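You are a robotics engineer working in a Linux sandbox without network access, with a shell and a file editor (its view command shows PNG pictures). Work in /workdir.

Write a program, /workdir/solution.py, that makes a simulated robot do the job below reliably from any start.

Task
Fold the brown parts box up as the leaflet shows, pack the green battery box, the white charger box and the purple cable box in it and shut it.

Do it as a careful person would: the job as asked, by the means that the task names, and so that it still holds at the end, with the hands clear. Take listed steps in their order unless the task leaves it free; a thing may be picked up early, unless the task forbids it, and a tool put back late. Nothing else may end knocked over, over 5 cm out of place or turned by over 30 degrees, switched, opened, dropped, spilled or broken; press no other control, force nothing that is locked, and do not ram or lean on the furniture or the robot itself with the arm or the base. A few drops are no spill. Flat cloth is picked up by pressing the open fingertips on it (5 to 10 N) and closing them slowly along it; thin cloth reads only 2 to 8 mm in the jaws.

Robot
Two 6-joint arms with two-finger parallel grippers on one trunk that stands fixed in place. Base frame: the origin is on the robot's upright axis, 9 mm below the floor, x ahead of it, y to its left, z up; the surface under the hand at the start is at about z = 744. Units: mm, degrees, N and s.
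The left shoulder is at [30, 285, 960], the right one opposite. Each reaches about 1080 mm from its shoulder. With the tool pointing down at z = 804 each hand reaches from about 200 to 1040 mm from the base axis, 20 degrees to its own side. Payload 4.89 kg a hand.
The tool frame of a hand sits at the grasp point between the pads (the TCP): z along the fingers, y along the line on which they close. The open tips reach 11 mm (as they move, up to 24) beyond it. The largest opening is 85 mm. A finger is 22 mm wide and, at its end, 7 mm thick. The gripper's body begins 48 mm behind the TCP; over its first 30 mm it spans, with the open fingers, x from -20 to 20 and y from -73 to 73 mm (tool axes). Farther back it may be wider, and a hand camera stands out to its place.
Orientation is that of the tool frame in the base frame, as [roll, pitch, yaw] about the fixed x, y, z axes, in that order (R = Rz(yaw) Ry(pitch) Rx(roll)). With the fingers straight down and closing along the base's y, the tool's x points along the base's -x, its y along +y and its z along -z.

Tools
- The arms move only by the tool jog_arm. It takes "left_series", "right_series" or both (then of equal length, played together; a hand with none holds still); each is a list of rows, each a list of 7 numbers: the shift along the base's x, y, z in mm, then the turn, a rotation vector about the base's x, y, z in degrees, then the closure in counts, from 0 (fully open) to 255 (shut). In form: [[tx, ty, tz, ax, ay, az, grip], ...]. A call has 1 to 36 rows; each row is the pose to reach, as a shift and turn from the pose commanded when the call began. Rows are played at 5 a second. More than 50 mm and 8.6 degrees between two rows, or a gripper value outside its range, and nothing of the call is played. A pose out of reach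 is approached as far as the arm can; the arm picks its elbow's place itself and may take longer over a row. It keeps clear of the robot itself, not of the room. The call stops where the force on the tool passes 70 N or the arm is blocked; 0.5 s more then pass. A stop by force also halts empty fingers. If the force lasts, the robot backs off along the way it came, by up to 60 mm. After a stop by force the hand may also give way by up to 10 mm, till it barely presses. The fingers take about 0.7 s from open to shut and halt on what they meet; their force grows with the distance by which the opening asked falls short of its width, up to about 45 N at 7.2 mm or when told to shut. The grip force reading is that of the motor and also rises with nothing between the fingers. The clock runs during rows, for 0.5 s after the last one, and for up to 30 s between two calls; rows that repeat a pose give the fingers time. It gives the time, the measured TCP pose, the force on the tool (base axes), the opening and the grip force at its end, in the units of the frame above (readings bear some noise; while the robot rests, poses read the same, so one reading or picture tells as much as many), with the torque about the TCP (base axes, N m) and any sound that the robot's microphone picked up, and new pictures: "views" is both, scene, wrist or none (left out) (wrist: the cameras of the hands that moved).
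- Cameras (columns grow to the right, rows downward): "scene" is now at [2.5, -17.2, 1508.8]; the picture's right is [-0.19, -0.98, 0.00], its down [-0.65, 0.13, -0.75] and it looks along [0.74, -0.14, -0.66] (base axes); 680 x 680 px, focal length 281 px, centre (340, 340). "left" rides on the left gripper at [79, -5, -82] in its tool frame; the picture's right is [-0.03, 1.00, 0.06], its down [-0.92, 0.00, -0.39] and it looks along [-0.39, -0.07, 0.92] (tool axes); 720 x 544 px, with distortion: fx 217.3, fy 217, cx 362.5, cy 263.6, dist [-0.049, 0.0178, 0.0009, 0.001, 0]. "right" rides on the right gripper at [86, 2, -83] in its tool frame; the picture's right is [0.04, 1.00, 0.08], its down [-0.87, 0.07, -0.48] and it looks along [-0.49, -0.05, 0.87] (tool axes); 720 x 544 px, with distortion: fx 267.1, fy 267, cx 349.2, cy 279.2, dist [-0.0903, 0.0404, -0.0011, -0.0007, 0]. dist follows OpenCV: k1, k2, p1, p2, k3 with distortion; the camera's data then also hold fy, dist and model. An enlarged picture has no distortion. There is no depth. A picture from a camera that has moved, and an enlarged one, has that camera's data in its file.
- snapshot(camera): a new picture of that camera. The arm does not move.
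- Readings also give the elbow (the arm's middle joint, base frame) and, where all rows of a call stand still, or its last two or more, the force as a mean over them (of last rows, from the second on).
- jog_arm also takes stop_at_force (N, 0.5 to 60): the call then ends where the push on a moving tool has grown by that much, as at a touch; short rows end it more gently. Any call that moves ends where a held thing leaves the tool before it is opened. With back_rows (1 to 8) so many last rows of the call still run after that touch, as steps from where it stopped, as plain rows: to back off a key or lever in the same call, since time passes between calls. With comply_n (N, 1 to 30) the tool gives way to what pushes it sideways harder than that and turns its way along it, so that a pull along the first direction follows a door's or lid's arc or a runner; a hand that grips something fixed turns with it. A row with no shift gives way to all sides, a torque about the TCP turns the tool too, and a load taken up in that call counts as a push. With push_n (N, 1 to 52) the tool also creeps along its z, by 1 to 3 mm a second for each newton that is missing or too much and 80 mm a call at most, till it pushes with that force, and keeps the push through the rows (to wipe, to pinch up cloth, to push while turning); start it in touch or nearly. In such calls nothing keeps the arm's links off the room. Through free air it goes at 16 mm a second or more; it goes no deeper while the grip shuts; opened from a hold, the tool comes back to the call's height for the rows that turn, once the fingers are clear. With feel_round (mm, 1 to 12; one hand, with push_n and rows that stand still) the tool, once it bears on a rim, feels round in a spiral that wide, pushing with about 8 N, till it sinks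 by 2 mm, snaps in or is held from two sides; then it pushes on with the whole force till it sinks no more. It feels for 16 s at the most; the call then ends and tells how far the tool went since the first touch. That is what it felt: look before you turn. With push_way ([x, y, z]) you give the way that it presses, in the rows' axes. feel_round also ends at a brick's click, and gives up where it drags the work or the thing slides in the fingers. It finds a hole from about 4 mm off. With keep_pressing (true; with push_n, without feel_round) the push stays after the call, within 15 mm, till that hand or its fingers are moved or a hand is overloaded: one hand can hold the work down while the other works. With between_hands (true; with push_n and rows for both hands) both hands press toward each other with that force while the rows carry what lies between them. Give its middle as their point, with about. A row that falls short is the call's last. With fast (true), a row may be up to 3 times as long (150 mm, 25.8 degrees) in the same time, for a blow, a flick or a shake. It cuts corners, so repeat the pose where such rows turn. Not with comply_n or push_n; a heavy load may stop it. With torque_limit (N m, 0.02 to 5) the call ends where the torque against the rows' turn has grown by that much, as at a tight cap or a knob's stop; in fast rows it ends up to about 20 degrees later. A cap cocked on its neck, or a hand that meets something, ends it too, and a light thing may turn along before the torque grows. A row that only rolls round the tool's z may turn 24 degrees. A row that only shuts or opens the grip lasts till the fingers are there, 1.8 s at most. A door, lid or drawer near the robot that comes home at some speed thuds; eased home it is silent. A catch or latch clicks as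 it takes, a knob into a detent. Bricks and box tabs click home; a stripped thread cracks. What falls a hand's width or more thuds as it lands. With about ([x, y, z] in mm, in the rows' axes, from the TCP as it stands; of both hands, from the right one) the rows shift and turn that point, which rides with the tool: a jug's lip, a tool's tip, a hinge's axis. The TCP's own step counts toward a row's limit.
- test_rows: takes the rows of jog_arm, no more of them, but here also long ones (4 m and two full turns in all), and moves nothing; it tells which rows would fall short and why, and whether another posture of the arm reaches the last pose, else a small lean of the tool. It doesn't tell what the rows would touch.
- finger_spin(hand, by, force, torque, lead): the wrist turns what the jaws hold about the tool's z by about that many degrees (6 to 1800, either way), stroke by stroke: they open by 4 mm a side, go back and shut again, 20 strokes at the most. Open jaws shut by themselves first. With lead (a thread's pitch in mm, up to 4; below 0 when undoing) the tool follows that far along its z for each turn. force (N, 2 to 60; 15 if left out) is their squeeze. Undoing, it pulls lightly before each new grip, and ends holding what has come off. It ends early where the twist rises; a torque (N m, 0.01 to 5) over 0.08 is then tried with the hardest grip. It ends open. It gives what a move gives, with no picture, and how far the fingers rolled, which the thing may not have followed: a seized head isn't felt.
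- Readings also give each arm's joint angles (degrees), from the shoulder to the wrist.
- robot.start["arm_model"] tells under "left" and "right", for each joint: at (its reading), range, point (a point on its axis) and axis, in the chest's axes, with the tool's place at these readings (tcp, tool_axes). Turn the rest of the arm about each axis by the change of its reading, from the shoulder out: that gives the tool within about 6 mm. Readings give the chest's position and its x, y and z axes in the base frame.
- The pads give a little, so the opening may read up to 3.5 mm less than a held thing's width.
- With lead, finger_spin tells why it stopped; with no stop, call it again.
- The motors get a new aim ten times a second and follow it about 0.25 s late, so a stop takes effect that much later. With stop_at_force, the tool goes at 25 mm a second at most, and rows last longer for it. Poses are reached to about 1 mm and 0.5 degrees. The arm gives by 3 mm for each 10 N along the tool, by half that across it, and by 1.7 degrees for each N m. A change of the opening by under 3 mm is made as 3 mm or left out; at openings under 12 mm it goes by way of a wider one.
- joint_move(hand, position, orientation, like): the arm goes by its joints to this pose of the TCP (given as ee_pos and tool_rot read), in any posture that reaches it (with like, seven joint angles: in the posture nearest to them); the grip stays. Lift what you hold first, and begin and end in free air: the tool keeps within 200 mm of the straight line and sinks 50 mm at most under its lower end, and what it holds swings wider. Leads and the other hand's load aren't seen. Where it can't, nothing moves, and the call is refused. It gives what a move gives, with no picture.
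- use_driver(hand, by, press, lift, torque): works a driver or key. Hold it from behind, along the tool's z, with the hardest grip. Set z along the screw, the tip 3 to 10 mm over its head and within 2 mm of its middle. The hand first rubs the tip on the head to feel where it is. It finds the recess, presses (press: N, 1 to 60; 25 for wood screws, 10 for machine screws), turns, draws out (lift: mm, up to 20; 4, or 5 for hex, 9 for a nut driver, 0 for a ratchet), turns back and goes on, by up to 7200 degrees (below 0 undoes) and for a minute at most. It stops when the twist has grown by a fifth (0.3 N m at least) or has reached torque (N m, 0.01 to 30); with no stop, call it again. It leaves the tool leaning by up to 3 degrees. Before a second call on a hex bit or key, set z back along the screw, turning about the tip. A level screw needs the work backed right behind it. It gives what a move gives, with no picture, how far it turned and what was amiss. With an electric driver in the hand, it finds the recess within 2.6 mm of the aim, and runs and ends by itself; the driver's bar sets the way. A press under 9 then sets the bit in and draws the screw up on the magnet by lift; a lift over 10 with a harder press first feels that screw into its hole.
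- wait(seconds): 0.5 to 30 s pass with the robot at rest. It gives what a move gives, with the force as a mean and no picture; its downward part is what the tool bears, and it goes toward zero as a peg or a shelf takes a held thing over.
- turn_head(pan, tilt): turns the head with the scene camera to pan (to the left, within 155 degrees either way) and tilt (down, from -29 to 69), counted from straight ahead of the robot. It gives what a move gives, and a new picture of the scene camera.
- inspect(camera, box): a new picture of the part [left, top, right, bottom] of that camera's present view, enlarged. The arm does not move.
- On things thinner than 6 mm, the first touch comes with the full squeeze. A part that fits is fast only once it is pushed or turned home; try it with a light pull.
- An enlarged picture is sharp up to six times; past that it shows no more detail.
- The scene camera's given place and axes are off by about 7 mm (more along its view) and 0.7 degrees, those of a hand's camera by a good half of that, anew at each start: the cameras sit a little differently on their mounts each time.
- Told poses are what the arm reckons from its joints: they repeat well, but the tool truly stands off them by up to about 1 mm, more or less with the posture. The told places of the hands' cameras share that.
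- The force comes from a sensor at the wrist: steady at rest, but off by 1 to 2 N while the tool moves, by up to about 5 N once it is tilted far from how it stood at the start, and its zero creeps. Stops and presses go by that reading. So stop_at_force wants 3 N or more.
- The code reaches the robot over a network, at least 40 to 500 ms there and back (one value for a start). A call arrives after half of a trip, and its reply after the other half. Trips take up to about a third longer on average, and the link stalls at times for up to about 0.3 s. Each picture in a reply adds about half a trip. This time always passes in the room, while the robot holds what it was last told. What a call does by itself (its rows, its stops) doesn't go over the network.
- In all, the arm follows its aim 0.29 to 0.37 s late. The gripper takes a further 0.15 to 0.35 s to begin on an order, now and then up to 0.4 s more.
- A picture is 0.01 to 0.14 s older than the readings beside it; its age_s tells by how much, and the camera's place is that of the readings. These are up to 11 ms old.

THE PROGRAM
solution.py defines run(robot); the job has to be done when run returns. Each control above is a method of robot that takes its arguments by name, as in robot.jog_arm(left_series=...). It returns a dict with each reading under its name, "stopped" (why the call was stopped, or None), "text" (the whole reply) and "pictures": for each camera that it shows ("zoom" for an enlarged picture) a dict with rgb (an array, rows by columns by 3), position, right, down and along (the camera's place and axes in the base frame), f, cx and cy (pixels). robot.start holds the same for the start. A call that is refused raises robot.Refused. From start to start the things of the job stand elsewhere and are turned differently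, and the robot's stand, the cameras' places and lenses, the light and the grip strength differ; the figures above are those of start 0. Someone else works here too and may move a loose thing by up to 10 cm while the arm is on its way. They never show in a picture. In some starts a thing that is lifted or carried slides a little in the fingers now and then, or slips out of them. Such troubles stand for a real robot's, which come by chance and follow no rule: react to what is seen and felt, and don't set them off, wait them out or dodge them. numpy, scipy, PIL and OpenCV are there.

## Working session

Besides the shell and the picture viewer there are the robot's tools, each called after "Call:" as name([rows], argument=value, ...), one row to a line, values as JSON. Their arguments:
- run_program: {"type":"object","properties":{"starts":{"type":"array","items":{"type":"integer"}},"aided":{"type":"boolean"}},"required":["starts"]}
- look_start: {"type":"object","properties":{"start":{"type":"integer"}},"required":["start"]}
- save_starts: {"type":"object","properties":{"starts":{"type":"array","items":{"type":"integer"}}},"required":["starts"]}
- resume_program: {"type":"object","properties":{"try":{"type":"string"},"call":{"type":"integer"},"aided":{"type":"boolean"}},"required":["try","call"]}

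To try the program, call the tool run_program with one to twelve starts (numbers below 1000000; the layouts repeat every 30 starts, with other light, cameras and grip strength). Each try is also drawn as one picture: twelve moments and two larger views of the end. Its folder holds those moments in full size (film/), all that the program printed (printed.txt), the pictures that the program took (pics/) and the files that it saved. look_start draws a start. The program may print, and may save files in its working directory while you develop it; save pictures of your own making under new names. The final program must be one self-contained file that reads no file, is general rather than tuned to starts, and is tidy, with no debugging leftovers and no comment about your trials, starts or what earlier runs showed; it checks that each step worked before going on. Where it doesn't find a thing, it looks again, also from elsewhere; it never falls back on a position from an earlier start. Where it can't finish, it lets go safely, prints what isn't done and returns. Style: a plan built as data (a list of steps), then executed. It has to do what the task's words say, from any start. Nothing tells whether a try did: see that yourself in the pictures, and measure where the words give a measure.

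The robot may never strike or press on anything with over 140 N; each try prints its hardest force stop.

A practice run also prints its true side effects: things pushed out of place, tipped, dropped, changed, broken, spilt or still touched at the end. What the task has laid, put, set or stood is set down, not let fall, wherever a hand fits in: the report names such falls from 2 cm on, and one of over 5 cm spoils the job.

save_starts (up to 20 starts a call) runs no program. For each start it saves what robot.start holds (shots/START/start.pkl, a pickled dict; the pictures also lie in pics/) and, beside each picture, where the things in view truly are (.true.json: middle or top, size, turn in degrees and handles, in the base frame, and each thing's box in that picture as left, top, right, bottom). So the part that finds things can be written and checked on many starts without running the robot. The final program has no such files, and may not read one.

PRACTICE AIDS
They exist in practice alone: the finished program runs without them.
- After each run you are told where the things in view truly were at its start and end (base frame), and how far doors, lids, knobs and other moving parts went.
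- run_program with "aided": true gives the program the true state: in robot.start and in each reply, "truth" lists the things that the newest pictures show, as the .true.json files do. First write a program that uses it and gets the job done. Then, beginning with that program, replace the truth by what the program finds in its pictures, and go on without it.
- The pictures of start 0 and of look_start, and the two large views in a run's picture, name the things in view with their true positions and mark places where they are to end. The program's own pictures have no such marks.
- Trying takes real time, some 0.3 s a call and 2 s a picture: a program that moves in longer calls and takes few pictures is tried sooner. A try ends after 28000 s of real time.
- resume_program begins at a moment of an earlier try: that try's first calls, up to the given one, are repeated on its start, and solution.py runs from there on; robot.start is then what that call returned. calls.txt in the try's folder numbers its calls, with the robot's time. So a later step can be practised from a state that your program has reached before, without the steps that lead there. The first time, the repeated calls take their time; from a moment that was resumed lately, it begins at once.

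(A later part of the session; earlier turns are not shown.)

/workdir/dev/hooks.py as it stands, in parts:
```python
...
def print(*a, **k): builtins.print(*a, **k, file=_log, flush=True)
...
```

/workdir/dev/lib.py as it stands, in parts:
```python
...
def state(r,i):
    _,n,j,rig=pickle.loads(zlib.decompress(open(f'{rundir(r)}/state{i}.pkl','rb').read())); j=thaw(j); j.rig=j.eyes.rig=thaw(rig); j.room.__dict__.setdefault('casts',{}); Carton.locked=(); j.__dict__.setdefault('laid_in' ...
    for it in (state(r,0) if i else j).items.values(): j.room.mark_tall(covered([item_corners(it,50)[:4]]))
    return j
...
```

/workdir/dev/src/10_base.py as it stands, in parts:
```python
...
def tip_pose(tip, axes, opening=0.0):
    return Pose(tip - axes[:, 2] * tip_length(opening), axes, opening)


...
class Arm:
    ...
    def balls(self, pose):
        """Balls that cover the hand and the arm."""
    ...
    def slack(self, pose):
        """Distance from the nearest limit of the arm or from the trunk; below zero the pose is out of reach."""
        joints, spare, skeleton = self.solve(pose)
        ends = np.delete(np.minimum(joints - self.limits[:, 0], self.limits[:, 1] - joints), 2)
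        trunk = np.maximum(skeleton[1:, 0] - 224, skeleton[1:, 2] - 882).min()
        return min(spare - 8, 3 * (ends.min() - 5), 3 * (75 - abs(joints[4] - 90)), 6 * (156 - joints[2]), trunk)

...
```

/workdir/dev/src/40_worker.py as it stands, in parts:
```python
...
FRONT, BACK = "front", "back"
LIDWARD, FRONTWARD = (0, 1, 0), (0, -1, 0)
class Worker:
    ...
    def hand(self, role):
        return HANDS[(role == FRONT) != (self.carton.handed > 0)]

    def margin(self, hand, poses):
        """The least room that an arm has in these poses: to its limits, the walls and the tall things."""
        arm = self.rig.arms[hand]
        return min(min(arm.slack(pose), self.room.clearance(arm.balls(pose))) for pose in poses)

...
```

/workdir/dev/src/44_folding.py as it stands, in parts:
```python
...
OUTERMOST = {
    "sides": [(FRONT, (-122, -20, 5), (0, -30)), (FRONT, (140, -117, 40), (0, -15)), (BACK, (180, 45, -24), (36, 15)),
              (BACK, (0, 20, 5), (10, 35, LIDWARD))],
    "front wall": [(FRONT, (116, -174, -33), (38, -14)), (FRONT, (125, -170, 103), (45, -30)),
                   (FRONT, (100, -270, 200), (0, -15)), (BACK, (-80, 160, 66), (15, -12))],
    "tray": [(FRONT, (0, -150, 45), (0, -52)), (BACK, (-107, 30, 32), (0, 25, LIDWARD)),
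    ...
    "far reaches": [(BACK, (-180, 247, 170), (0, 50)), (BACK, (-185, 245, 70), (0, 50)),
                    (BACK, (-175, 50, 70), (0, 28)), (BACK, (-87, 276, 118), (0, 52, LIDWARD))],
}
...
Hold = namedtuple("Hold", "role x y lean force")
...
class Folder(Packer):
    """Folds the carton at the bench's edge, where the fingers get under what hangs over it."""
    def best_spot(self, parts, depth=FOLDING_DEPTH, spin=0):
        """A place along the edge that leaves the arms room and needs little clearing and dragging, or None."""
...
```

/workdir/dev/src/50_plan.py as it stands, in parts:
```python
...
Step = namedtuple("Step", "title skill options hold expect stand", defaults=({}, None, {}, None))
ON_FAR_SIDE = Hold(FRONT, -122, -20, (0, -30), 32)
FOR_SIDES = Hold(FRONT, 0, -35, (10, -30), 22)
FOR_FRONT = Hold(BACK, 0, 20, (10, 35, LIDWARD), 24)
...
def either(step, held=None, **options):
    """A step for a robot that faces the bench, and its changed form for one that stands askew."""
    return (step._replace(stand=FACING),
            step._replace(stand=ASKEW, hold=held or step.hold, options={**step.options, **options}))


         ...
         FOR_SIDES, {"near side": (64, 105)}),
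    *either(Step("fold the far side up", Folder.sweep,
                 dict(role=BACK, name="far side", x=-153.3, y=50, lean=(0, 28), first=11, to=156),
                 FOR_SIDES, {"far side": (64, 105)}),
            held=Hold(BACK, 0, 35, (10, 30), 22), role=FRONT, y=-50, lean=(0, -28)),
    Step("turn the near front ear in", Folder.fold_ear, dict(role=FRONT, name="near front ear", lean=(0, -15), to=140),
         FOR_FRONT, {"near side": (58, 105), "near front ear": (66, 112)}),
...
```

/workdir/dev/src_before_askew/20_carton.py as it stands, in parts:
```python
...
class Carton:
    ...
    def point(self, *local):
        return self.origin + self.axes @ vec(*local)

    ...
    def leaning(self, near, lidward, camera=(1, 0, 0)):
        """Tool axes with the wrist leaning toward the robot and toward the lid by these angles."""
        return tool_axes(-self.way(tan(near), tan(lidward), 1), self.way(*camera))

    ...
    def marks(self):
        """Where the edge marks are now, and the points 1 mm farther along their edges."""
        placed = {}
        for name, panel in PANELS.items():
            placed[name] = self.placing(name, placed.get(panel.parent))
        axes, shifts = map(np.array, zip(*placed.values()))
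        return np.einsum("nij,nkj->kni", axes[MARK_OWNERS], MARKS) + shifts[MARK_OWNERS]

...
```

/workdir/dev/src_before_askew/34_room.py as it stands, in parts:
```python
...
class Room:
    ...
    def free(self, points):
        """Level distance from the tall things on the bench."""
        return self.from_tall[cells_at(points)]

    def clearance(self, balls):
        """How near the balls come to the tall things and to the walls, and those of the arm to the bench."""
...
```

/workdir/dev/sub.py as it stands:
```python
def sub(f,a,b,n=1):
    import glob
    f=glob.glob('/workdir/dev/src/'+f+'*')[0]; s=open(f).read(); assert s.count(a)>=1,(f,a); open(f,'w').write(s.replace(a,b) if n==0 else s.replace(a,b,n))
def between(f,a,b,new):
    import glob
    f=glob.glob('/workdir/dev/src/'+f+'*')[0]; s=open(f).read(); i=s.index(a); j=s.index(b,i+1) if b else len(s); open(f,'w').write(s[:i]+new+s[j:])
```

```bash
cd /workdir/dev; cat > /tmp/t.py <<'E'
exec(open('/workdir/dev/lib.py').read())
out=[]
for d in sorted(glob.glob('/workdir/runs/029*')+glob.glob('/workdir/runs/03[123]*')):
    r=d.split('/')[-1]; j=state(r,0); s=j.best_spot(OUTERMOST)
    L=[j.room.free(s.marks()[0]).min()]+[j.margin(j.hand(role),[tip_pose(s.point(*tip),s.leaning(*lean))]) for p in OUTERMOST for role,tip,lean in OUTERMOST[p]]
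    out.append((round(min(L)),int(np.argmin(L)),int(r[9:])))
print(sorted(out)[:12])
E
python3 /tmp/t.py
```

```text
[(-6, 6, 58), (-5, 6, 58), (-1, 6, 53), (-1, 6, 53), (1, 21, 62), (3, 14, 42), (3, 20, 92), (6, 21, 32), (12, 6, 59), (15, 14, 70), (16, 14, 40), (17, 6, 46)]
```

Call:
run_program(starts=[86,121,122,130,132,138,140,145], aided=true)

```text
start 86: the program ran to its end; ended at 1112 s after 666 calls; force stops 0; side effects: none; picture: runs/039_start86/film.png
truly, at the start (base frame, mm): brown parts box middle [580.0, 494.0, 742.0], turned -123.0 degrees; green battery box middle [984.0, 190.0, 749.0], turned -98.0 degrees; brown parts box inside top [581.0, 493.0, 743.0], turned -123.0 degrees; white charger box middle [711.0, 199.0, 754.0], turned -164.0 degrees; purple cable box middle [505.0, 732.0, 750.0], turned 120.0 degrees; brown parts box inner wall middle [444.0, 582.0, 742.0], turned to -0.0 degrees (shut 90.0, open 0.0); brown parts box wall top middle [467.0, 567.0, 742.0], turned to -0.0 degrees (shut 90.0, open 0.0); brown parts box front wall middle [491.0, 551.0, 742.0], turned to -0.0 degrees (shut 90.0, open 0.0); brown parts box right front ear middle [422.0, 445.0, 742.0], turned to -0.0 degrees (shut 90.0, open 0.0); brown parts box right side middle [511.0, 387.0, 742.0], turned to 0.0 degrees (shut 90.0, open 0.0); brown parts box left front ear middle [559.0, 658.0, 742.0], turned to -0.0 degrees (shut 90.0, open 0.0); brown parts box left side middle [649.0, 600.0, 742.0], turned to 0.0 degrees (shut 90.0, open 0.0); brown parts box back wall middle [669.0, 436.0, 742.0], turned to -0.0 degrees (shut 90.0, open 0.0); brown parts box right back ear middle [599.0, 330.0, 742.0], turned to 0.0 degrees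 (shut 90.0, open 0.0); brown parts box right lid wing middle [693.0, 280.0, 742.0], turned to 0.0 degrees (shut 90.0, open 0.0); brown parts box left back ear middle [737.0, 543.0, 742.0], turned to 0.0 degrees (shut 90.0, open 0.0)
truly, at the end (base frame, mm): brown parts box wall top middle [433.0, 622.0, 794.0], turned to 88.9 degrees (shut 90.0, open 0.0); brown parts box front wall middle [431.0, 624.0, 768.0], turned to 89.5 degrees (shut 90.0, open 0.0); brown parts box inner wall middle [435.0, 620.0, 769.0], turned to 90.3 degrees (shut 90.0, open 0.0); brown parts box lid flap middle [437.0, 617.0, 770.0], turned to 86.8 degrees (shut 90.0, open 0.0); brown parts box right lid wing middle [411.0, 498.0, 773.0], turned to 90.0 degrees (shut 90.0, open 0.0); brown parts box right side middle [406.0, 497.0, 768.0], turned to 89.3 degrees (shut 90.0, open 0.0); brown parts box lid middle [487.0, 559.0, 793.0], turned to 93.0 degrees (shut 90.0, open 0.0); brown parts box right back ear middle [478.0, 456.0, 768.0], turned to 89.5 degrees (shut 90.0, open 0.0); brown parts box back wall middle [536.0, 502.0, 768.0], turned to 87.7 degrees (shut 90.0, open 0.0); brown parts box left side middle [560.0, 629.0, 768.0], turned to 89.3 degrees (shut 90.0, open 0.0); alcohol spray bottle middle [453.0, 981.0, 845.0], turned -121.0 degrees
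truly, parts that move: brown parts box inner wall turns from 90 (shut) to 0 (open) degrees: -0 at the start, -0 to 105.4 on the way, 90.3 at the end; brown parts box wall top turns from 90 (shut) to 0 (open) degrees: -0 at the start, -0 to 110.1 on the way, 88.9 at the end; brown parts box front wall turns from 90 (shut) to 0 (open) degrees: -0 at the start, -0 to 93 on the way, 89.5 at the end; brown parts box right front ear turns from 90 (shut) to 0 (open) degrees: -0 at the start, -19 to 138.7 on the way, 89.6 at the end; brown parts box right side turns from 90 (shut) to 0 (open) degrees: 0 at the start, 0 to 146.7 on the way, 89.3 at the end; brown parts box left front ear turns from 90 (shut) to 0 (open) degrees: -0 at the start, -26.8 to 136.8 on the way, 89.6 at the end; brown parts box left side turns from 90 (shut) to 0 (open) degrees: 0 at the start, 0 to 149.9 on the way, 89.3 at the end; brown parts box back wall turns from 90 (shut) to 0 (open) degrees: -0 at the start, -0.1 to 90.5 on the way, 87.7 at the end

start 121: the program ran to its end; ended at 737 s after 415 calls; force stops 0; side effects: none; picture: runs/039_start121/film.png
truly, at the start (base frame, mm): brown parts box middle [811.0, -73.0, 737.0], turned 15.0 degrees; green battery box middle [726.0, 351.0, 745.0], turned 1.0 degrees; brown parts box inside top [810.0, -72.0, 738.0], turned 15.0 degrees; white charger box middle [967.0, -462.0, 747.0], turned -61.0 degrees; purple cable box middle [1070.0, -421.0, 745.0], turned 15.0 degrees; brown parts box left lid wing middle [641.0, 99.0, 737.0], turned to 0.0 degrees (shut 90.0, open 0.0); brown parts box left front ear middle [717.0, -209.0, 737.0], turned to -0.0 degrees (shut 90.0, open 0.0); brown parts box left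 back ear middle [661.0, -5.0, 737.0], turned to 0.0 degrees (shut 90.0, open 0.0); brown parts box lid flap middle [730.0, 222.0, 737.0], turned to 0.0 degrees (shut 90.0, open 0.0); brown parts box lid middle [756.0, 127.0, 737.0], turned to 0.0 degrees (shut 90.0, open 0.0); brown parts box left side middle [688.0, -107.0, 737.0], turned to 0.0 degrees (shut 90.0, open 0.0); alcohol spray bottle middle [802.0, -573.0, 840.0], turned -19.0 degrees; brown parts box inner wall middle [854.0, -229.0, 737.0], turned to -0.0 degrees (shut 90.0, open 0.0); brown parts box back wall middle [783.0, 29.0, 737.0], turned to -0.0 degrees (shut 90.0, open 0.0); brown parts box wall top middle [846.0, -203.0, 737.0], turned to -0.0 degrees (shut 90.0, open 0.0); brown parts box front wall middle [839.0, -175.0, 737.0], turned to -0.0 degrees (shut 90.0, open 0.0)
truly, at the end (base frame, mm): brown parts box wall top middle [772.0, -129.0, 789.0], turned to 89.1 degrees (shut 90.0, open 0.0); brown parts box front wall middle [772.0, -131.0, 763.0], turned to 89.5 degrees (shut 90.0, open 0.0); brown parts box inner wall middle [772.0, -126.0, 763.0], turned to 90.1 degrees (shut 90.0, open 0.0); brown parts box lid flap middle [772.0, -122.0, 764.0], turned to 86.8 degrees (shut 90.0, open 0.0); brown parts box left lid wing middle [673.0, -51.0, 767.0], turned to 89.7 degrees (shut 90.0, open 0.0); brown parts box left side middle [669.0, -53.0, 763.0], turned to 89.3 degrees (shut 90.0, open 0.0); brown parts box lid middle [771.0, -45.0, 788.0], turned to 93.1 degrees (shut 90.0, open 0.0); brown parts box back wall middle [769.0, 30.0, 763.0], turned to 87.8 degrees (shut 90.0, open 0.0); alcohol spray bottle middle [802.0, -573.0, 840.0], turned -19.0 degrees; brown parts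 box right side middle [872.0, -49.0, 763.0], turned to 89.3 degrees (shut 90.0, open 0.0)
truly, parts that move: brown parts box left lid wing turns from 90 (shut) to 0 (open) degrees: 0 at the start, 0 to 168.5 on the way, 89.7 at the end; brown parts box left front ear turns from 90 (shut) to 0 (open) degrees: -0 at the start, -19 to 139.2 on the way, 89.6 at the end; brown parts box left back ear turns from 90 (shut) to 0 (open) degrees: 0 at the start, -19 to 172 on the way, 89.5 at the end; brown parts box lid flap turns from 90 (shut) to 0 (open) degrees: 0 at the start, 0 to 102.5 on the way, 86.8 at the end; brown parts box lid turns from 90 (shut) to 0 (open) degrees: 0 at the start, -1.9 to 93.1 on the way, 93.1 at the end; brown parts box left side turns from 90 (shut) to 0 (open) degrees: 0 at the start, 0 to 146.7 on the way, 89.3 at the end; brown parts box inner wall turns from 90 (shut) to 0 (open) degrees: -0 at the start, -0 to 95.3 on the way, 90.1 at the end; brown parts box back wall turns from 90 (shut) to 0 (open) degrees: -0 at the start, -0.2 to 90.5 on the way, 87.8 at the end

start 122: the program ran to its end; ended at 245 s after 159 calls; force stops 0; side effects: order hangs over the edge; picture: runs/039_start122/film.png
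truly, at the start (base frame, mm): brown parts box middle [820.0, 93.0, 744.0], turned 153.0 degrees; green battery box middle [1077.0, -462.0, 750.0], turned 130.0 degrees; brown parts box inside top [820.0, 92.0, 745.0], turned 153.0 degrees; white charger box middle [832.0, -312.0, 755.0], turned 4.0 degrees; purple cable box middle [915.0, 361.0, 752.0], turned 51.0 degrees; alcohol spray bottle middle [877.0, -532.0, 846.0], turned 162.0 degrees; brown parts box lid flap middle [682.0, -179.0, 744.0], turned to 0.0 degrees (shut 90.0, open 0.0); brown parts box right back ear middle [660.0, 57.0, 744.0], turned to 0.0 degrees (shut 90.0, open 0.0); brown parts box right side middle [707.0, 151.0, 744.0], turned to 0.0 degrees (shut 90.0, open 0.0); brown parts box right lid wing middle [620.0, -42.0, 744.0], turned to 0.0 degrees (shut 90.0, open 0.0); brown parts box right front ear middle [755.0, 246.0, 744.0], turned to -0.0 degrees (shut 90.0, open 0.0); brown parts box left lid wing middle [830.0, -148.0, 744.0], turned to 0.0 degrees (shut 90.0, open 0.0); brown parts box lid middle [727.0, -92.0, 744.0], turned to -0.0 degrees (shut 90.0, open 0.0); brown parts box back wall middle [773.0, -1.0, 744.0], turned to -0.0 degrees (shut 90.0, open 0.0)
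truly, at the end (base frame, mm): brown parts box middle [687.0, 178.0, 744.0], turned -176.0 degrees; green battery box middle [1077.0, -462.0, 750.0], turned 130.0 degrees; brown parts box inside top [687.0, 177.0, 745.0], turned -176.0 degrees; white charger box middle [832.0, -312.0, 755.0], turned 4.0 degrees; purple cable box middle [940.0, 360.0, 752.0], turned 94.0 degrees; brown parts box right lid wing middle [585.0, -41.0, 744.0], turned to 0.0 degrees (shut 90.0, open 0.0); brown parts box lid flap middle [709.0, -126.0, 744.0], turned to 0.0 degrees (shut 90.0, open 0.0); brown parts box lid middle [702.0, -29.0, 744.0], turned to -0.0 degrees (shut 90.0, open 0.0); brown parts box right back ear middle [585.0, 66.0, 768.0], turned to -6.9 degrees (shut 90.0, open 0.0); brown parts box right front ear middle [569.0, 276.0, 768.0], turned to -6.9 degrees (shut 90.0, open 0.0); brown parts box inner wall middle [675.0, 340.0, 744.0], turned to -0.0 degrees (shut 90.0, open 0.0); brown parts box wall top middle [677.0, 312.0, 744.0], turned to 0.1 degrees (shut 90.0, open 0.0); brown parts box back wall middle [695.0, 73.0, 744.0], turned to -0.0 degrees (shut 90.0, open 0.0); brown parts box front wall middle [679.0, 284.0, 744.0], turned to 0.3 degrees (shut 90.0, open 0.0); brown parts box left lid wing middle [820.0, -24.0, 744.0], turned to 1.3 degrees (shut 90.0, open 0.0); brown parts box right side middle [581.0, 171.0, 769.0], turned to 77.6 degrees (shut 90.0, open 0.0)
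truly, parts that move: brown parts box lid flap turns from 90 (shut) to 0 (open) degrees: 0 at the start, 0 to 0 on the way, 0 at the end; brown parts box right back ear turns from 90 (shut) to 0 (open) degrees: 0 at the start, -20.8 to 0 on the way, -6.9 at the end; brown parts box right side turns from 90 (shut) to 0 (open) degrees: 0 at the start, 0 to 147.4 on the way, 77.6 at the end; brown parts box right lid wing turns from 90 (shut) to 0 (open) degrees: 0 at the start, 0 to 0 on the way, 0 at the end; brown parts box right front ear turns from 90 (shut) to 0 (open) degrees: -0 at the start, -20.9 to -0 on the way, -6.9 at the end; brown parts box left lid wing turns from 90 (shut) to 0 (open) degrees: 0 at the start, 0 to 1.4 on the way, 1.3 at the end; brown parts box lid turns from 90 (shut) to 0 (open) degrees: -0 at the start, -0 to -0 on the way, -0 at the end; brown parts box back wall turns from 90 (shut) to 0 (open) degrees: -0 at the start, -0 to 0.2 on the way, -0 at the end

start 130: the program ran to its end; ended at 769 s after 423 calls; force stops 0; side effects: none; picture: runs/039_start130/film.png
truly, at the start (base frame, mm): brown parts box middle [764.0, -187.0, 743.0], turned 158.0 degrees; green battery box middle [570.0, -600.0, 751.0], turned 152.0 degrees; brown parts box inside top [763.0, -188.0, 744.0], turned 158.0 degrees; white charger box middle [985.0, -471.0, 755.0], turned 129.0 degrees; purple cable box middle [812.0, 205.0, 750.0], turned 9.0 degrees; brown parts box lid flap middle [649.0, -470.0, 743.0], turned to 0.0 degrees (shut 90.0, open 0.0); brown parts box right lid wing middle [575.0, -339.0, 743.0], turned to 0.0 degrees (shut 90.0, open 0.0); brown parts box right front ear middle [686.0, -41.0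, 743.0], turned to -0.0 degrees (shut 90.0, open 0.0); brown parts box lid middle [685.0, -380.0, 743.0], turned to 0.0 degrees (shut 90.0, open 0.0); brown parts box right side middle [646.0, -139.0, 743.0], turned to 0.0 degrees (shut 90.0, open 0.0); brown parts box inner wall middle [825.0, -37.0, 743.0], turned to -0.0 degrees (shut 90.0, open 0.0); brown parts box wall top middle [814.0, -63.0, 743.0], turned to -0.0 degrees (shut 90.0, open 0.0); brown parts box front wall middle [804.0, -89.0, 743.0], turned to -0.0 degrees (shut 90.0, open 0.0); brown parts box right back ear middle [607.0, -237.0, 743.0], turned to 0.0 degrees (shut 90.0, open 0.0); brown parts box left lid wing middle [793.0, -427.0, 743.0], turned to 0.0 degrees (shut 90.0, open 0.0); brown parts box back wall middle [724.0, -285.0, 743.0], turned to -0.0 degrees (shut 90.0, open 0.0)
truly, at the end (base frame, mm): brown parts box wall top middle [737.0, 309.0, 795.0], turned to 89.2 degrees (shut 90.0, open 0.0); brown parts box front wall middle [738.0, 311.0, 769.0], turned to 89.5 degrees (shut 90.0, open 0.0); brown parts box inner wall middle [737.0, 306.0, 769.0], turned to 90.0 degrees (shut 90.0, open 0.0); brown parts box lid flap middle [737.0, 303.0, 771.0], turned to 86.8 degrees (shut 90.0, open 0.0); brown parts box right back ear middle [650.0, 161.0, 769.0], turned to 89.5 degrees (shut 90.0, open 0.0); brown parts box right lid wing middle [633.0, 238.0, 773.0], turned to 90.0 degrees (shut 90.0, open 0.0); brown parts box right side middle [630.0, 240.0, 769.0], turned to 89.3 degrees (shut 90.0, open 0.0); brown parts box lid middle [730.0, 226.0, 794.0], turned to 93.1 degrees (shut 90.0, open 0.0); brown parts box back wall middle [723.0, 151.0, 769.0], turned to 87.7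 degrees (shut 90.0, open 0.0); brown parts box left side middle [831.0, 223.0, 769.0], turned to 89.3 degrees (shut 90.0, open 0.0)
truly, parts that move: brown parts box lid flap turns from 90 (shut) to 0 (open) degrees: 0 at the start, 0 to 97.4 on the way, 86.8 at the end; brown parts box right lid wing turns from 90 (shut) to 0 (open) degrees: 0 at the start, 0 to 166.1 on the way, 90 at the end; brown parts box right front ear turns from 90 (shut) to 0 (open) degrees: -0 at the start, -20.1 to 138.8 on the way, 89.6 at the end; brown parts box lid turns from 90 (shut) to 0 (open) degrees: 0 at the start, -1.8 to 93.1 on the way, 93.1 at the end; brown parts box right side turns from 90 (shut) to 0 (open) degrees: 0 at the start, 0 to 147.2 on the way, 89.3 at the end; brown parts box inner wall turns from 90 (shut) to 0 (open) degrees: -0 at the start, -0 to 106.5 on the way, 90 at the end; brown parts box wall top turns from 90 (shut) to 0 (open) degrees: -0 at the start, -0 to 113.2 on the way, 89.2 at the end; brown parts box front wall turns from 90 (shut) to 0 (open) degrees: -0 at the start, -0 to 95.8 on the way, 89.5 at the end

start 132: the program ran to its end; ended at 782 s after 380 calls; force stops 0; side effects: none; picture: runs/039_start132/film.png
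truly, at the start (base frame, mm): brown parts box middle [712.0, -356.0, 729.0], turned 120.0 degrees; green battery box middle [681.0, -771.0, 737.0], turned -33.0 degrees; brown parts box inside top [711.0, -357.0, 730.0], turned 120.0 degrees; white charger box middle [882.0, 124.0, 740.0], turned -23.0 degrees; purple cable box middle [784.0, -751.0, 736.0], turned 171.0 degrees; brown parts box lid flap middle [448.0, -510.0, 729.0], turned to -0.0 degrees (shut 90.0, open 0.0); brown parts box lid middle [533.0, -461.0, 729.0], turned to -0.0 degrees (shut 90.0, open 0.0); brown parts box left lid wing middle [589.0, -564.0, 729.0], turned to 0.0 degrees (shut 90.0, open 0.0); brown parts box right lid wing middle [470.0, -361.0, 729.0], turned to 0.0 degrees (shut 90.0, open 0.0); brown parts box back wall middle [621.0, -409.0, 729.0], turned to -0.0 degrees (shut 90.0, open 0.0); brown parts box right side middle [648.0, -246.0, 729.0], turned to 0.0 degrees (shut 90.0, open 0.0); brown parts box right front ear middle [740.0, -193.0, 729.0], turned to 0.0 degrees (shut 90.0, open 0.0); brown parts box left back ear middle [685.0, -518.0, 729.0], turned to 0.0 degrees (shut 90.0, open 0.0); brown parts box right back ear middle [557.0, -300.0, 729.0], turned to 0.0 degrees (shut 90.0, open 0.0)
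truly, at the end (base frame, mm): brown parts box wall top middle [710.0, 196.0, 781.0], turned to 89.0 degrees (shut 90.0, open 0.0); brown parts box front wall middle [710.0, 198.0, 755.0], turned to 89.5 degrees (shut 90.0, open 0.0); brown parts box inner wall middle [710.0, 193.0, 755.0], turned to 90.2 degrees (shut 90.0, open 0.0); brown parts box lid flap middle [710.0, 190.0, 756.0], turned to 86.6 degrees (shut 90.0, open 0.0); brown parts box right side middle [609.0, 119.0, 755.0], turned to 89.3 degrees (shut 90.0, open 0.0); brown parts box right lid wing middle [613.0, 116.0, 759.0], turned to 90.0 degrees (shut 90.0, open 0.0); brown parts box right back ear middle [637.0, 41.0, 755.0], turned to 89.6 degrees (shut 90.0, open 0.0); brown parts box lid middle [710.0, 113.0, 779.0], turned to 93.3 degrees (shut 90.0, open 0.0); brown parts box back wall middle [710.0, 38.0, 755.0], turned to 87.8 degrees (shut 90.0, open 0.0); brown parts box left side middle [812.0, 119.0, 755.0], turned to 89.3 degrees (shut 90.0, open 0.0)
truly, parts that move: brown parts box lid flap turns from 90 (shut) to 0 (open) degrees: -0 at the start, -0 to 97.9 on the way, 86.6 at the end; brown parts box lid turns from 90 (shut) to 0 (open) degrees: -0 at the start, -1.9 to 93.3 on the way, 93.3 at the end; brown parts box left lid wing turns from 90 (shut) to 0 (open) degrees: 0 at the start, 0 to 171.8 on the way, 93.9 at the end; brown parts box right lid wing turns from 90 (shut) to 0 (open) degrees: 0 at the start, 0 to 170.7 on the way, 90 at the end; brown parts box back wall turns from 90 (shut) to 0 (open) degrees: -0 at the start, -0.2 to 90.5 on the way, 87.8 at the end; brown parts box right side turns from 90 (shut) to 0 (open) degrees: 0 at the start, 0 to 148.2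 on the way, 89.3 at the end; brown parts box right front ear turns from 90 (shut) to 0 (open) degrees: 0 at the start, -23 to 139.6 on the way, 89.6 at the end; brown parts box left back ear turns from 90 (shut) to 0 (open) degrees: 0 at the start, -24.6 to 168.1 on the way, 89.6 at the end

start 138: the program ran to its end; ended at 725 s after 396 calls; force stops 0; side effects: none; picture: runs/039_start138/film.png
truly, at the start (base frame, mm): brown parts box middle [767.0, -169.0, 730.0], turned 167.0 degrees; green battery box middle [673.0, 109.0, 737.0], turned -141.0 degrees; brown parts box inside top [766.0, -170.0, 731.0], turned 167.0 degrees; white charger box middle [887.0, -478.0, 742.0], turned 179.0 degrees; purple cable box middle [828.0, -594.0, 739.0], turned -44.0 degrees; brown parts box right front ear middle [667.0, -37.0, 730.0], turned to -0.0 degrees (shut 90.0, open 0.0); brown parts box lid flap middle [698.0, -467.0, 730.0], turned to 0.0 degrees (shut 90.0, open 0.0); brown parts box right lid wing middle [605.0, -348.0, 730.0], turned to 0.0 degrees (shut 90.0, open 0.0); brown parts box lid middle [720.0, -371.0, 730.0], turned to 0.0 degrees (shut 90.0, open 0.0); brown parts box right side middle [643.0, -140.0, 730.0], turned to 0.0 degrees (shut 90.0, open 0.0); brown parts box inner wall middle [803.0, -11.0, 730.0], turned to -0.0 degrees (shut 90.0, open 0.0); brown parts box wall top middle [797.0, -38.0, 730.0], turned to -0.0 degrees (shut 90.0, open 0.0); brown parts box left lid wing middle [834.0, -401.0, 730.0], turned to 0.0 degrees (shut 90.0, open 0.0); brown parts box front wall middle [790.0, -66.0, 730.0], turned to -0.0 degrees (shut 90.0, open 0.0); brown parts box back wall middle [743.0, -272.0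, 730.0], turned to -0.0 degrees (shut 90.0, open 0.0); brown parts box right back ear middle [620.0, -243.0, 730.0], turned to 0.0 degrees (shut 90.0, open 0.0)
truly, at the end (base frame, mm): brown parts box wall top middle [729.0, 331.0, 783.0], turned to 89.3 degrees (shut 90.0, open 0.0); brown parts box front wall middle [729.0, 333.0, 757.0], turned to 89.5 degrees (shut 90.0, open 0.0); brown parts box inner wall middle [729.0, 328.0, 757.0], turned to 89.9 degrees (shut 90.0, open 0.0); brown parts box lid flap middle [729.0, 325.0, 757.0], turned to 86.5 degrees (shut 90.0, open 0.0); brown parts box right side middle [626.0, 256.0, 757.0], turned to 89.4 degrees (shut 90.0, open 0.0); brown parts box right lid wing middle [630.0, 254.0, 760.0], turned to 90.0 degrees (shut 90.0, open 0.0); brown parts box lid middle [727.0, 248.0, 781.0], turned to 93.4 degrees (shut 90.0, open 0.0); brown parts box right back ear middle [652.0, 178.0, 757.0], turned to 89.5 degrees (shut 90.0, open 0.0); brown parts box back wall middle [725.0, 173.0, 757.0], turned to 87.8 degrees (shut 90.0, open 0.0); brown parts box left side middle [829.0, 251.0, 757.0], turned to 89.4 degrees (shut 90.0, open 0.0)
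truly, parts that move: brown parts box right front ear turns from 90 (shut) to 0 (open) degrees: -0 at the start, -18.1 to 140.4 on the way, 89.6 at the end; brown parts box lid flap turns from 90 (shut) to 0 (open) degrees: 0 at the start, 0 to 97.9 on the way, 86.5 at the end; brown parts box right lid wing turns from 90 (shut) to 0 (open) degrees: 0 at the start, 0 to 166.9 on the way, 90 at the end; brown parts box lid turns from 90 (shut) to 0 (open) degrees: 0 at the start, -2 to 93.4 on the way, 93.4 at the end; brown parts box right side turns from 90 (shut) to 0 (open) degrees: 0 at the start, 0 to 146.3 on the way, 89.4 at the end; brown parts box inner wall turns from 90 (shut) to 0 (open) degrees: -0 at the start, -0 to 106.1 on the way, 89.9 at the end; brown parts box wall top turns from 90 (shut) to 0 (open) degrees: -0 at the start, -0 to 115.1 on the way, 89.3 at the end; brown parts box left lid wing turns from 90 (shut) to 0 (open) degrees: 0 at the start, 0 to 169.4 on the way, 89.9 at the end

start 140: the program ran to its end; ended at 648 s after 394 calls; force stops 0; side effects: none; picture: runs/039_start140/film.png
truly, at the start (base frame, mm): brown parts box middle [828.0, -22.0, 734.0], turned -178.0 degrees; green battery box middle [874.0, 253.0, 741.0], turned -45.0 degrees; brown parts box inside top [828.0, -23.0, 735.0], turned -178.0 degrees; white charger box middle [895.0, -402.0, 745.0], turned -114.0 degrees; purple cable box middle [663.0, -482.0, 742.0], turned 123.0 degrees; brown parts box right front ear middle [698.0, 81.0, 734.0], turned to -0.0 degrees (shut 90.0, open 0.0); brown parts box right lid wing middle [716.0, -236.0, 734.0], turned to 0.0 degrees (shut 90.0, open 0.0); brown parts box right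 side middle [701.0, -25.0, 734.0], turned to 0.0 degrees (shut 90.0, open 0.0); brown parts box inner wall middle [823.0, 140.0, 734.0], turned to -0.0 degrees (shut 90.0, open 0.0); brown parts box lid flap middle [836.0, -327.0, 734.0], turned to 0.0 degrees (shut 90.0, open 0.0); brown parts box wall top middle [824.0, 112.0, 734.0], turned to -0.0 degrees (shut 90.0, open 0.0); brown parts box front wall middle [825.0, 84.0, 734.0], turned to -0.0 degrees (shut 90.0, open 0.0); brown parts box lid middle [834.0, -229.0, 734.0], turned to 0.0 degrees (shut 90.0, open 0.0); brown parts box right back ear middle [704.0, -130.0, 734.0], turned to 0.0 degrees (shut 90.0, open 0.0)
truly, at the end (base frame, mm): brown parts box wall top middle [708.0, 164.0, 786.0], turned to 88.4 degrees (shut 90.0, open 0.0); brown parts box front wall middle [708.0, 166.0, 761.0], turned to 89.5 degrees (shut 90.0, open 0.0); brown parts box inner wall middle [708.0, 161.0, 761.0], turned to 90.8 degrees (shut 90.0, open 0.0); brown parts box lid flap middle [708.0, 159.0, 761.0], turned to 88.2 degrees (shut 90.0, open 0.0); brown parts box right lid wing middle [618.0, 77.0, 764.0], turned to 89.9 degrees (shut 90.0, open 0.0); brown parts box right side middle [614.0, 78.0, 760.0], turned to 89.3 degrees (shut 90.0, open 0.0); brown parts box lid middle [715.0, 83.0, 785.0], turned to 91.9 degrees (shut 90.0, open 0.0); brown parts box back wall middle [722.0, 7.0, 760.0], turned to 89.4 degrees (shut 90.0, open 0.0); brown parts box left side middle [816.0, 96.0, 760.0], turned to 89.3 degrees (shut 90.0, open 0.0)
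truly, parts that move: brown parts box right front ear turns from 90 (shut) to 0 (open) degrees: -0 at the start, -21.7 to 140 on the way, 89.6 at the end; brown parts box right lid wing turns from 90 (shut) to 0 (open) degrees: 0 at the start, 0 to 169.7 on the way, 89.9 at the end; brown parts box right side turns from 90 (shut) to 0 (open) degrees: 0 at the start, 0 to 147.8 on the way, 89.3 at the end; brown parts box inner wall turns from 90 (shut) to 0 (open) degrees: -0 at the start, -0 to 106.2 on the way, 90.8 at the end; brown parts box lid flap turns from 90 (shut) to 0 (open) degrees: 0 at the start, 0 to 99.9 on the way, 88.2 at the end; brown parts box wall top turns from 90 (shut) to 0 (open) degrees: -0 at the start, -0 to 111.1 on the way, 88.4 at the end; brown parts box front wall turns from 90 (shut) to 0 (open) degrees: -0 at the start, -0 to 93.3 on the way, 89.5 at the end; brown parts box lid turns from 90 (shut) to 0 (open) degrees: 0 at the start, -1.9 to 91.9 on the way, 91.9 at the end

start 145: the program ran to its end; ended at 706 s after 417 calls; force stops 0; side effects: none; picture: runs/039_start145/film.png
truly, at the start (base frame, mm): brown parts box middle [808.0, -208.0, 731.0], turned 163.0 degrees; green battery box middle [936.0, -534.0, 738.0], turned 108.0 degrees; brown parts box inside top [807.0, -209.0, 732.0], turned 163.0 degrees; white charger box middle [675.0, -428.0, 744.0], turned -76.0 degrees; purple cable box middle [915.0, 149.0, 739.0], turned -70.0 degrees; brown parts box right front ear middle [717.0, -69.0, 731.0], turned to 0.0 degrees (shut 90.0, open 0.0); brown parts box inner wall middle [855.0, -53.0, 731.0], turned to -0.0 degrees (shut 90.0, open 0.0); brown parts box right side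 middle [686.0, -171.0, 731.0], turned to 0.0 degrees (shut 90.0, open 0.0); brown parts box wall top middle [847.0, -80.0, 731.0], turned to -0.0 degrees (shut 90.0, open 0.0); brown parts box right lid wing middle [633.0, -376.0, 731.0], turned to 0.0 degrees (shut 90.0, open 0.0); brown parts box front wall middle [838.0, -107.0, 731.0], turned to -0.0 degrees (shut 90.0, open 0.0); brown parts box lid flap middle [718.0, -500.0, 731.0], turned to 0.0 degrees (shut 90.0, open 0.0); brown parts box right back ear middle [656.0, -272.0, 731.0], turned to 0.0 degrees (shut 90.0, open 0.0); brown parts box lid middle [747.0, -407.0, 731.0], turned to 0.0 degrees (shut 90.0, open 0.0); brown parts box back wall middle [777.0, -309.0, 731.0], turned to -0.0 degrees (shut 90.0, open 0.0)
truly, at the end (base frame, mm): brown parts box wall top middle [752.0, 253.0, 783.0], turned to 88.8 degrees (shut 90.0, open 0.0); brown parts box front wall middle [752.0, 255.0, 757.0], turned to 89.5 degrees (shut 90.0, open 0.0); brown parts box inner wall middle [752.0, 250.0, 757.0], turned to 90.4 degrees (shut 90.0, open 0.0); brown parts box lid flap middle [751.0, 246.0, 758.0], turned to 86.7 degrees (shut 90.0, open 0.0); brown parts box right lid wing middle [650.0, 178.0, 761.0], turned to 89.6 degrees (shut 90.0, open 0.0); brown parts box right side middle [647.0, 180.0, 757.0], turned to 89.4 degrees (shut 90.0, open 0.0); brown parts box right back ear middle [670.0, 102.0, 757.0], turned to 89.5 degrees (shut 90.0, open 0.0); brown parts box lid middle [747.0, 170.0, 782.0], turned to 93.1 degrees (shut 90.0, open 0.0); brown parts box back wall middle [744.0, 95.0, 757.0], turned to 87.7 degrees (shut 90.0, open 0.0); brown parts box left side middle [849.0, 170.0,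 757.0], turned to 89.3 degrees (shut 90.0, open 0.0)
truly, parts that move: brown parts box right front ear turns from 90 (shut) to 0 (open) degrees: 0 at the start, -21.6 to 141.1 on the way, 89.6 at the end; brown parts box inner wall turns from 90 (shut) to 0 (open) degrees: -0 at the start, -0 to 105.7 on the way, 90.4 at the end; brown parts box right side turns from 90 (shut) to 0 (open) degrees: 0 at the start, 0 to 147.7 on the way, 89.4 at the end; brown parts box wall top turns from 90 (shut) to 0 (open) degrees: -0 at the start, -0 to 115.5 on the way, 88.8 at the end; brown parts box right lid wing turns from 90 (shut) to 0 (open) degrees: 0 at the start, 0 to 168.8 on the way, 89.6 at the end; brown parts box front wall turns from 90 (shut) to 0 (open) degrees: -0 at the start, -0 to 96.9 on the way, 89.5 at the end; brown parts box lid flap turns from 90 (shut) to 0 (open) degrees: 0 at the start, 0 to 97.1 on the way, 86.7 at the end; brown parts box right back ear turns from 90 (shut) to 0 (open) degrees: 0 at the start, -21.6 to 170 on the way, 89.5 at the end
```

```bash
cd /workdir/dev && ./logs 039
```

```text
== 039_start121 spot 700,-1 93 from 810,-74 105 aside ['green']|[1#13] item 19 white err 3,-11,0,4,-3|25 green left 180 0 w46.6 got46.3 19.0N|[3#52] item 58 purple err 0,-5,-3,-12,-1|item 58 white err 3,-12,-3,5,-1|[4#58] look 74 a94 fs=11!4|[5#74] look 88 a95 nfe=-6 nbe=-6|[6#88] look 95 a93 ffe=-10 fbe=-9|[11#154] look 183 a93 nfe=90!84 ffe=90!84|[18#250] look 259 a98 err 2,-1,0|[19#259] look 273 a97 err 1,-2,0|[20#273] pack the green battery box: the jaws did not meet the green battery box|item 298 green moved -23,-97|304 green left 0 0 w46.6 got46.3 18.8N|[21#316] slide 319 white|item 329 purple err 0,-4,-5,-13,-2|item 329 white moved -46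,248|338 white right 180 0 w44.3 got43.7 17.2N|[22#350] slide 353 purple|item 363 purple moved -169,135|item 363 white err 6,-6,-4,-3,-7|item 363 white moved 7,-10|372 purple right 0 0 w39.4 got38.5 17.2N|look 384 a96 err 1,-2,0|[24#393] look 415 a93 err 2,0,0 nbe=90!84|[25#415] The carton is folded, packed and shut.
== 039_start122 spot 685,178 -86 from 821,94 243 aside ['purpl']|[1#13] item 19 green NONE|32 purple left 0 0 w36.9 got35.7 18.0N|[3#75] item 81 green NONE|[5#104] look 118 a91 nfe=-7 nbe=-7|[6#118] NOTE 119 right hand out of reach, approached as far as the arm can row 12 (row 12: joint 3 at its end (1 is at the shoulder); short by 20|fold the far side up: a move of the right hand fell short: out of reach|NOTE 120 right hand out of reach, approached as far as the arm can row 1 (row 1: joint 3 at its end (1 is at the shoulder); short by 11.0|NOTE 135 right hand out of reach, approached as far as the arm can row 12 (row 12: joint 3 at its end (1 is at the shoulder); short by 22|fold the far side up: a move of the right hand fell short: out of reach|NOTE 136 right hand out of reach, approached as far as the arm can row 2 (row 2: joint 3 at its end (1 is at the shoulder); short by 11.0|NOTE 151 right hand out of reach, approached as far as the arm can row 12 (row 12: joint 3 at its end (1 is at the shoulder); short by 19|fold the far side up: a move of the right hand fell short: out of reach|NOTE 152 right hand out of reach, approached as far as the arm can row 1 (row 1: joint 3 at its end (1 is at the shoulder); short by 10.0|Not done: fold the far side up; turn the near front ear in; turn the far front ear in; break the inner wall's creases; fold the front wall up; roll th
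== 039_start130 spot 656,204 -97 from 763,-187 248 aside ['purpl']|[1#13] item 19 white NONE|31 purple right 0 36 w40.7 got40.6 7.2N|[2#44] look 60 a97 mv -12,-3,0|[3#75] item 81 white NONE|[5#104] look 118 a97 nfe=-6 nbe=-6|[6#118] look 125 a95 ffe=-9 fbe=-9|[9#148] look 164 a94 err 0,2,0|[11#180] look 210 a91 ffe=90!84|[12#210] STOP 216 stopped in row 11 (left hand): the force on the tool changed by as much as was a|[19#297] look 311 a92 err 0,2,0|[20#311] 319 green right 180 12 w48.1 got48.0 20.7N|[21#332] item 337 white err 1,3,-1,-4,1|341 white right 0 -12 w49.5 got48.0 14.6N|[22#354] 363 purple right 0 0 w41.1 got40.6 17.7N|380 purple left 0 0 w40.9 got41.0 5.4N|[24#401] look 423 a91 err 1,3,0|[25#423] The carton is folded, packed and shut.
== 039_start132 spot 638,79 -92 from 713,-356 210 aside []|[1#13] item 19 purple err 1,5,-1,-11,-1|[2#19] look 37 a89 mv -11,-9,-3|[3#52] item 58 purple NONE|[5#81] look 95 a87 nfe=-8 nbe=-8|[6#95] look 102 a86 ffe=-10 fbe=-10|[11#157] look 187 a93 wt=75|[20#285] 293 green right 180 0 w50.4 got50.4 17.7N|[21#306] 315 white left -90 0 w56.2 got55.2 17.6N|[22#327] 336 purple right 180 0 w35.2 got34.8 18.1N|[24#358] look 380 a96 err 0,2,0|[25#380] The carton is folded, packed and shut.
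== 039_start138 spot 654,204 -93 from 767,-169 257 aside ['green']|[1#13] item 19 white err 6,-9,2,0,-4|24 green right 0 0 w46.6 got46.5 17.1N|STOP 25 stopped in row 33 (right hand): the held thing left the tool; the commanded pose|clear the way to the bench's edge: it slipped out of the fingers|item 37 white err 6,-9,2,0,-4|[2#37] look 53 a97 mv 1,-15,0|[3#68] item 74 white err 6,-10,-3,0,-3|[5#90] look 104 a94 nfe=-5 nbe=-5|[6#104] look 111 a94 ffe=-9 fbe=-9|[9#134] look 150 a93 err 1,2,0|[10#150] look 166 a97 err 0,2,0|[16#235] look 246 a96 mv 10,-1,3|[17#252] look 260 a92 err 1,2,1|[18#260] look 269 a98 err 1,2,1|[19#269] look 283 a93 err 0,2,1|[20#283] 291 green right 180 12 w46.4 got46.5 17.8N|[21#304] 313 white right 90 0 w48.8 got47.7 13.0N|[22#326] 335 purple right 180 0 w35.7 got34.7 14.1N|353 purple left 0 0 w36.0 got34.7 14.0N|[24#374] look 396 a91 mv 1,-12,1 err 0,3,0|[25#396] The carton is folded, packed and shut.
== 039_start140 spot 643,50 -90 from 828,-21 272 aside ['green']|[1#13] 24 green left 180 0 w53.9 got54.4 16.7N|[2#36] look 51 a97 mv -12,1,3|[5#88] look 102 a88 nfe=-8 nbe=-8|[6#102] look 109 a89 ffe=-10 fbe=-10|[15#226] look 243 a97 err 0,-2,0|[16#243] look 255 a87 err 3,-1,1|[20#300] 308 green left 0 0 w53.9 got54.4 17.8N|[21#320] 329 white right 0 0 w49.9 got47.9 18.7N|[22#341] 350 purple right 180 0 w38.0 got36.0 17.7N|[25#394] The carton is folded, packed and shut.
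== 039_start145 spot 671,137 -95 from 808,-208 253 aside ['purpl', 'white']|[1#13] item 19 green NONE|32 white right 0 0 w46.1 got44.4 17.5N|slide 44 purple|item 54 green NONE|item 54 purple moved 25,43|item 54 white err 2,1,-20,-2,-3|[2#57] look 73 a96 err 0,2,0|[3#88] item 94 green NONE|item 94 white err 3,2,-23,-2,-3|[5#117] look 131 a92 nfe=-7 nbe=-7|[6#131] look 138 a89 ffe=-9 fbe=-9|[9#161] look 177 a93 err 0,2,0|[10#177] look 193 a98 err 0,2,1|[11#193] look 223 a94 ffe=90!83|[16#264] look 276 a91 mv 10,-2,3 err 2,0,0|[20#321] 330 green right 0 0 w47.1 got46.8 22.3N|[21#343] 352 white right 0 0 w45.3 got44.4 18.2N|[22#365] 374 purple left 0 -12 w40.6 got39.6 18.5N|[25#417] The carton is folded, packed and shut.
== 039_start86 |[102#13] item 19 green err -2,0,2,-7,-2|item 19 purple NONE|32 white left 90 0 w54.2 got54.0 10.5N|49 green left 0 -12 w49.7 got50.0 18.2N|[3#92] item 98 green NONE|item 98 purple NONE|[5#121] look 135 a95 nfe=-6 nbe=-6|[6#135] look 151 a91 ffe=-10 fbe=-10|[112#175] item 181 purple NONE|[119#260] look 277 a95 mv -1,20,11|[120#307] STOP 322 stopped in row 3 (left hand): the held thing left the tool; the commanded pose i|look 335 a87 iw=47!103 ffe=80!93|roll the inner wall over the ears: the front wall stands at 49 degrees|look 342 a86 iw=47!107|look 346 a87 ffe=80!98|[125#403] item 409 green err 0,-1,1,-1,-8|item 409 purple NONE|item 418 white err 6,0,0,0,0|item 418 white moved -66,-7|424 white left 90 0 w54.3 got53.6 11.2N|441 purple left 0 0 w37.5 got37.4 3.7N|[126#453] look 470 a99 mv -18,14,-9|[134#574] 582 green left 180 0 w49.7 got50.0 17.8N|[21#594] 603 white left -360 0 w48.5 got47.7 10.5N|[22#615] 623 purple left -180 0 w37.3 got37.4 5.6N|[24#644] look 666 a95 nbe=90!83 fbe=90!83|[140#666] The carton is folded, packed and shut.
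```

```bash
cd /workdir/dev; cat > /tmp/e.py <<'E'
exec(open('/workdir/dev/sub.py').read())
between('50','''    *either(Step("fold the far side up"''','''    Step("turn the near front ear in"''','''    Step("fold the far side up", Folder.sweep,
         dict(role=FRONT, name="far side", x=-153.3, y=-50, lean=(0, -28), first=11, to=156),
         FOR_FAR_SIDE, {"far side": (64, 105)}),
''')
sub('50','FOR_SIDES = Hold(FRONT, 0, -35, (10, -30), 22)','FOR_NEAR_SIDE = Hold(FRONT, 0, -35, (10, -30), 22)\nFOR_FAR_SIDE = Hold(BACK, 0, 35, (10, 30), 22)')
sub('50','FOR_SIDES','FOR_NEAR_SIDE')
between('44','    "sides": [','    "front wall": [','''    "sides": [(FRONT, (-182, -50, 5), (0, -28)), (FRONT, (140, -117, 40), (0, -15)), (BACK, (180, 45, -24), (36, 15)),
              (BACK, (0, 20, 5), (10, 35, LIDWARD))],
''')
sub('44','(BACK, (-175, 50, 70), (0, 28)), ','')
E
python3 /tmp/e.py; cat > /tmp/t.py <<'E'
exec(open('/workdir/dev/lib.py').read())
out=[]
for d in sorted(glob.glob('/workdir/runs/029*')+glob.glob('/workdir/runs/03[1239]*')):
    r=d.split('/')[-1]; j=state(r,0); s=j.best_spot(OUTERMOST)
    if not s: print(r,'askew'); continue
    P=[(j.rig.arms[j.hand(role)],tip_pose(s.point(*tip),s.leaning(*lean))) for p in OUTERMOST for role,tip,lean in OUTERMOST[p]]
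    L=[(round(a.slack(p)),f's{k}') for k,(a,p) in enumerate(P)]+[(round(j.room.clearance(a.balls(p))),f'r{k}') for k,(a,p) in enumerate(P)]
    out.append((min(L)[0],r[9:],round(s.origin[1]),' '.join(f'{n}={v}' for v,n in sorted(L) if v<22)))
for o in sorted(out)[:18]: print(*o[1:])
print([(k,q[0][0],q[1]) for k,q in enumerate(q for p in OUTERMOST for q in OUTERMOST[p])])
E
python3 /tmp/t.py
```

```text
039_start86 askew
58 60 s5=-6 s13=5 s2=11 r20=13 r17=16 s16=20 r15=21
58 60 s5=-5 s13=5 s2=11 r20=13 r17=16 s16=20 r15=21
53 51 s5=-1 s16=13 r15=14 s13=17 r17=19 s2=19
53 51 s5=-1 s16=13 r15=14 s13=18 r17=19 s2=19
42 78 s13=3 s5=9 s14=13 s2=16 s16=17
132 79 s13=4 s5=11 s14=14 s2=17 s16=18
41 -13 r0=6 s16=10 r15=12
59 68 s5=12 r20=18
140 50 s13=15 s5=21
62 205 s5=15
70 207 s13=15
122 208 s5=16
130 204 s13=16
40 205 s13=16
92 193 s5=16
46 -46 s5=17 s13=18 s16=21
32 194 s5=18
49 106 s5=18
[(0, 'f', (-182, -50, 5)), (1, 'f', (140, -117, 40)), (2, 'b', (180, 45, -24)), (3, 'b', (0, 20, 5)), (4, 'f', (116, -174, -33)), (5, 'f', (125, -170, 103)), (6, 'f', (100, -270, 200)), (7, 'b', (-80, 160, 66)), (8, 'f', (0, -150, 45)), (9, 'b', (-107, 30, 32)), (10, 'b', (-119, 125, 40)), (11, 'f', (0, 195, 5)), (12, 'f', (-70, -120, 200)), (13, 'b', (126, 115, 7)), (14, 'b', (159, 225, -25)), (15, 'b', (66, 330, 0)), (16, 'b', (116, 112, 101)), (17, 'b', (-66, 258, 110)), (18, 'b', (-180, 247, 170)), (19, 'b', (-185, 245, 70)), (20, 'b', (-87, 276, 118))]
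```

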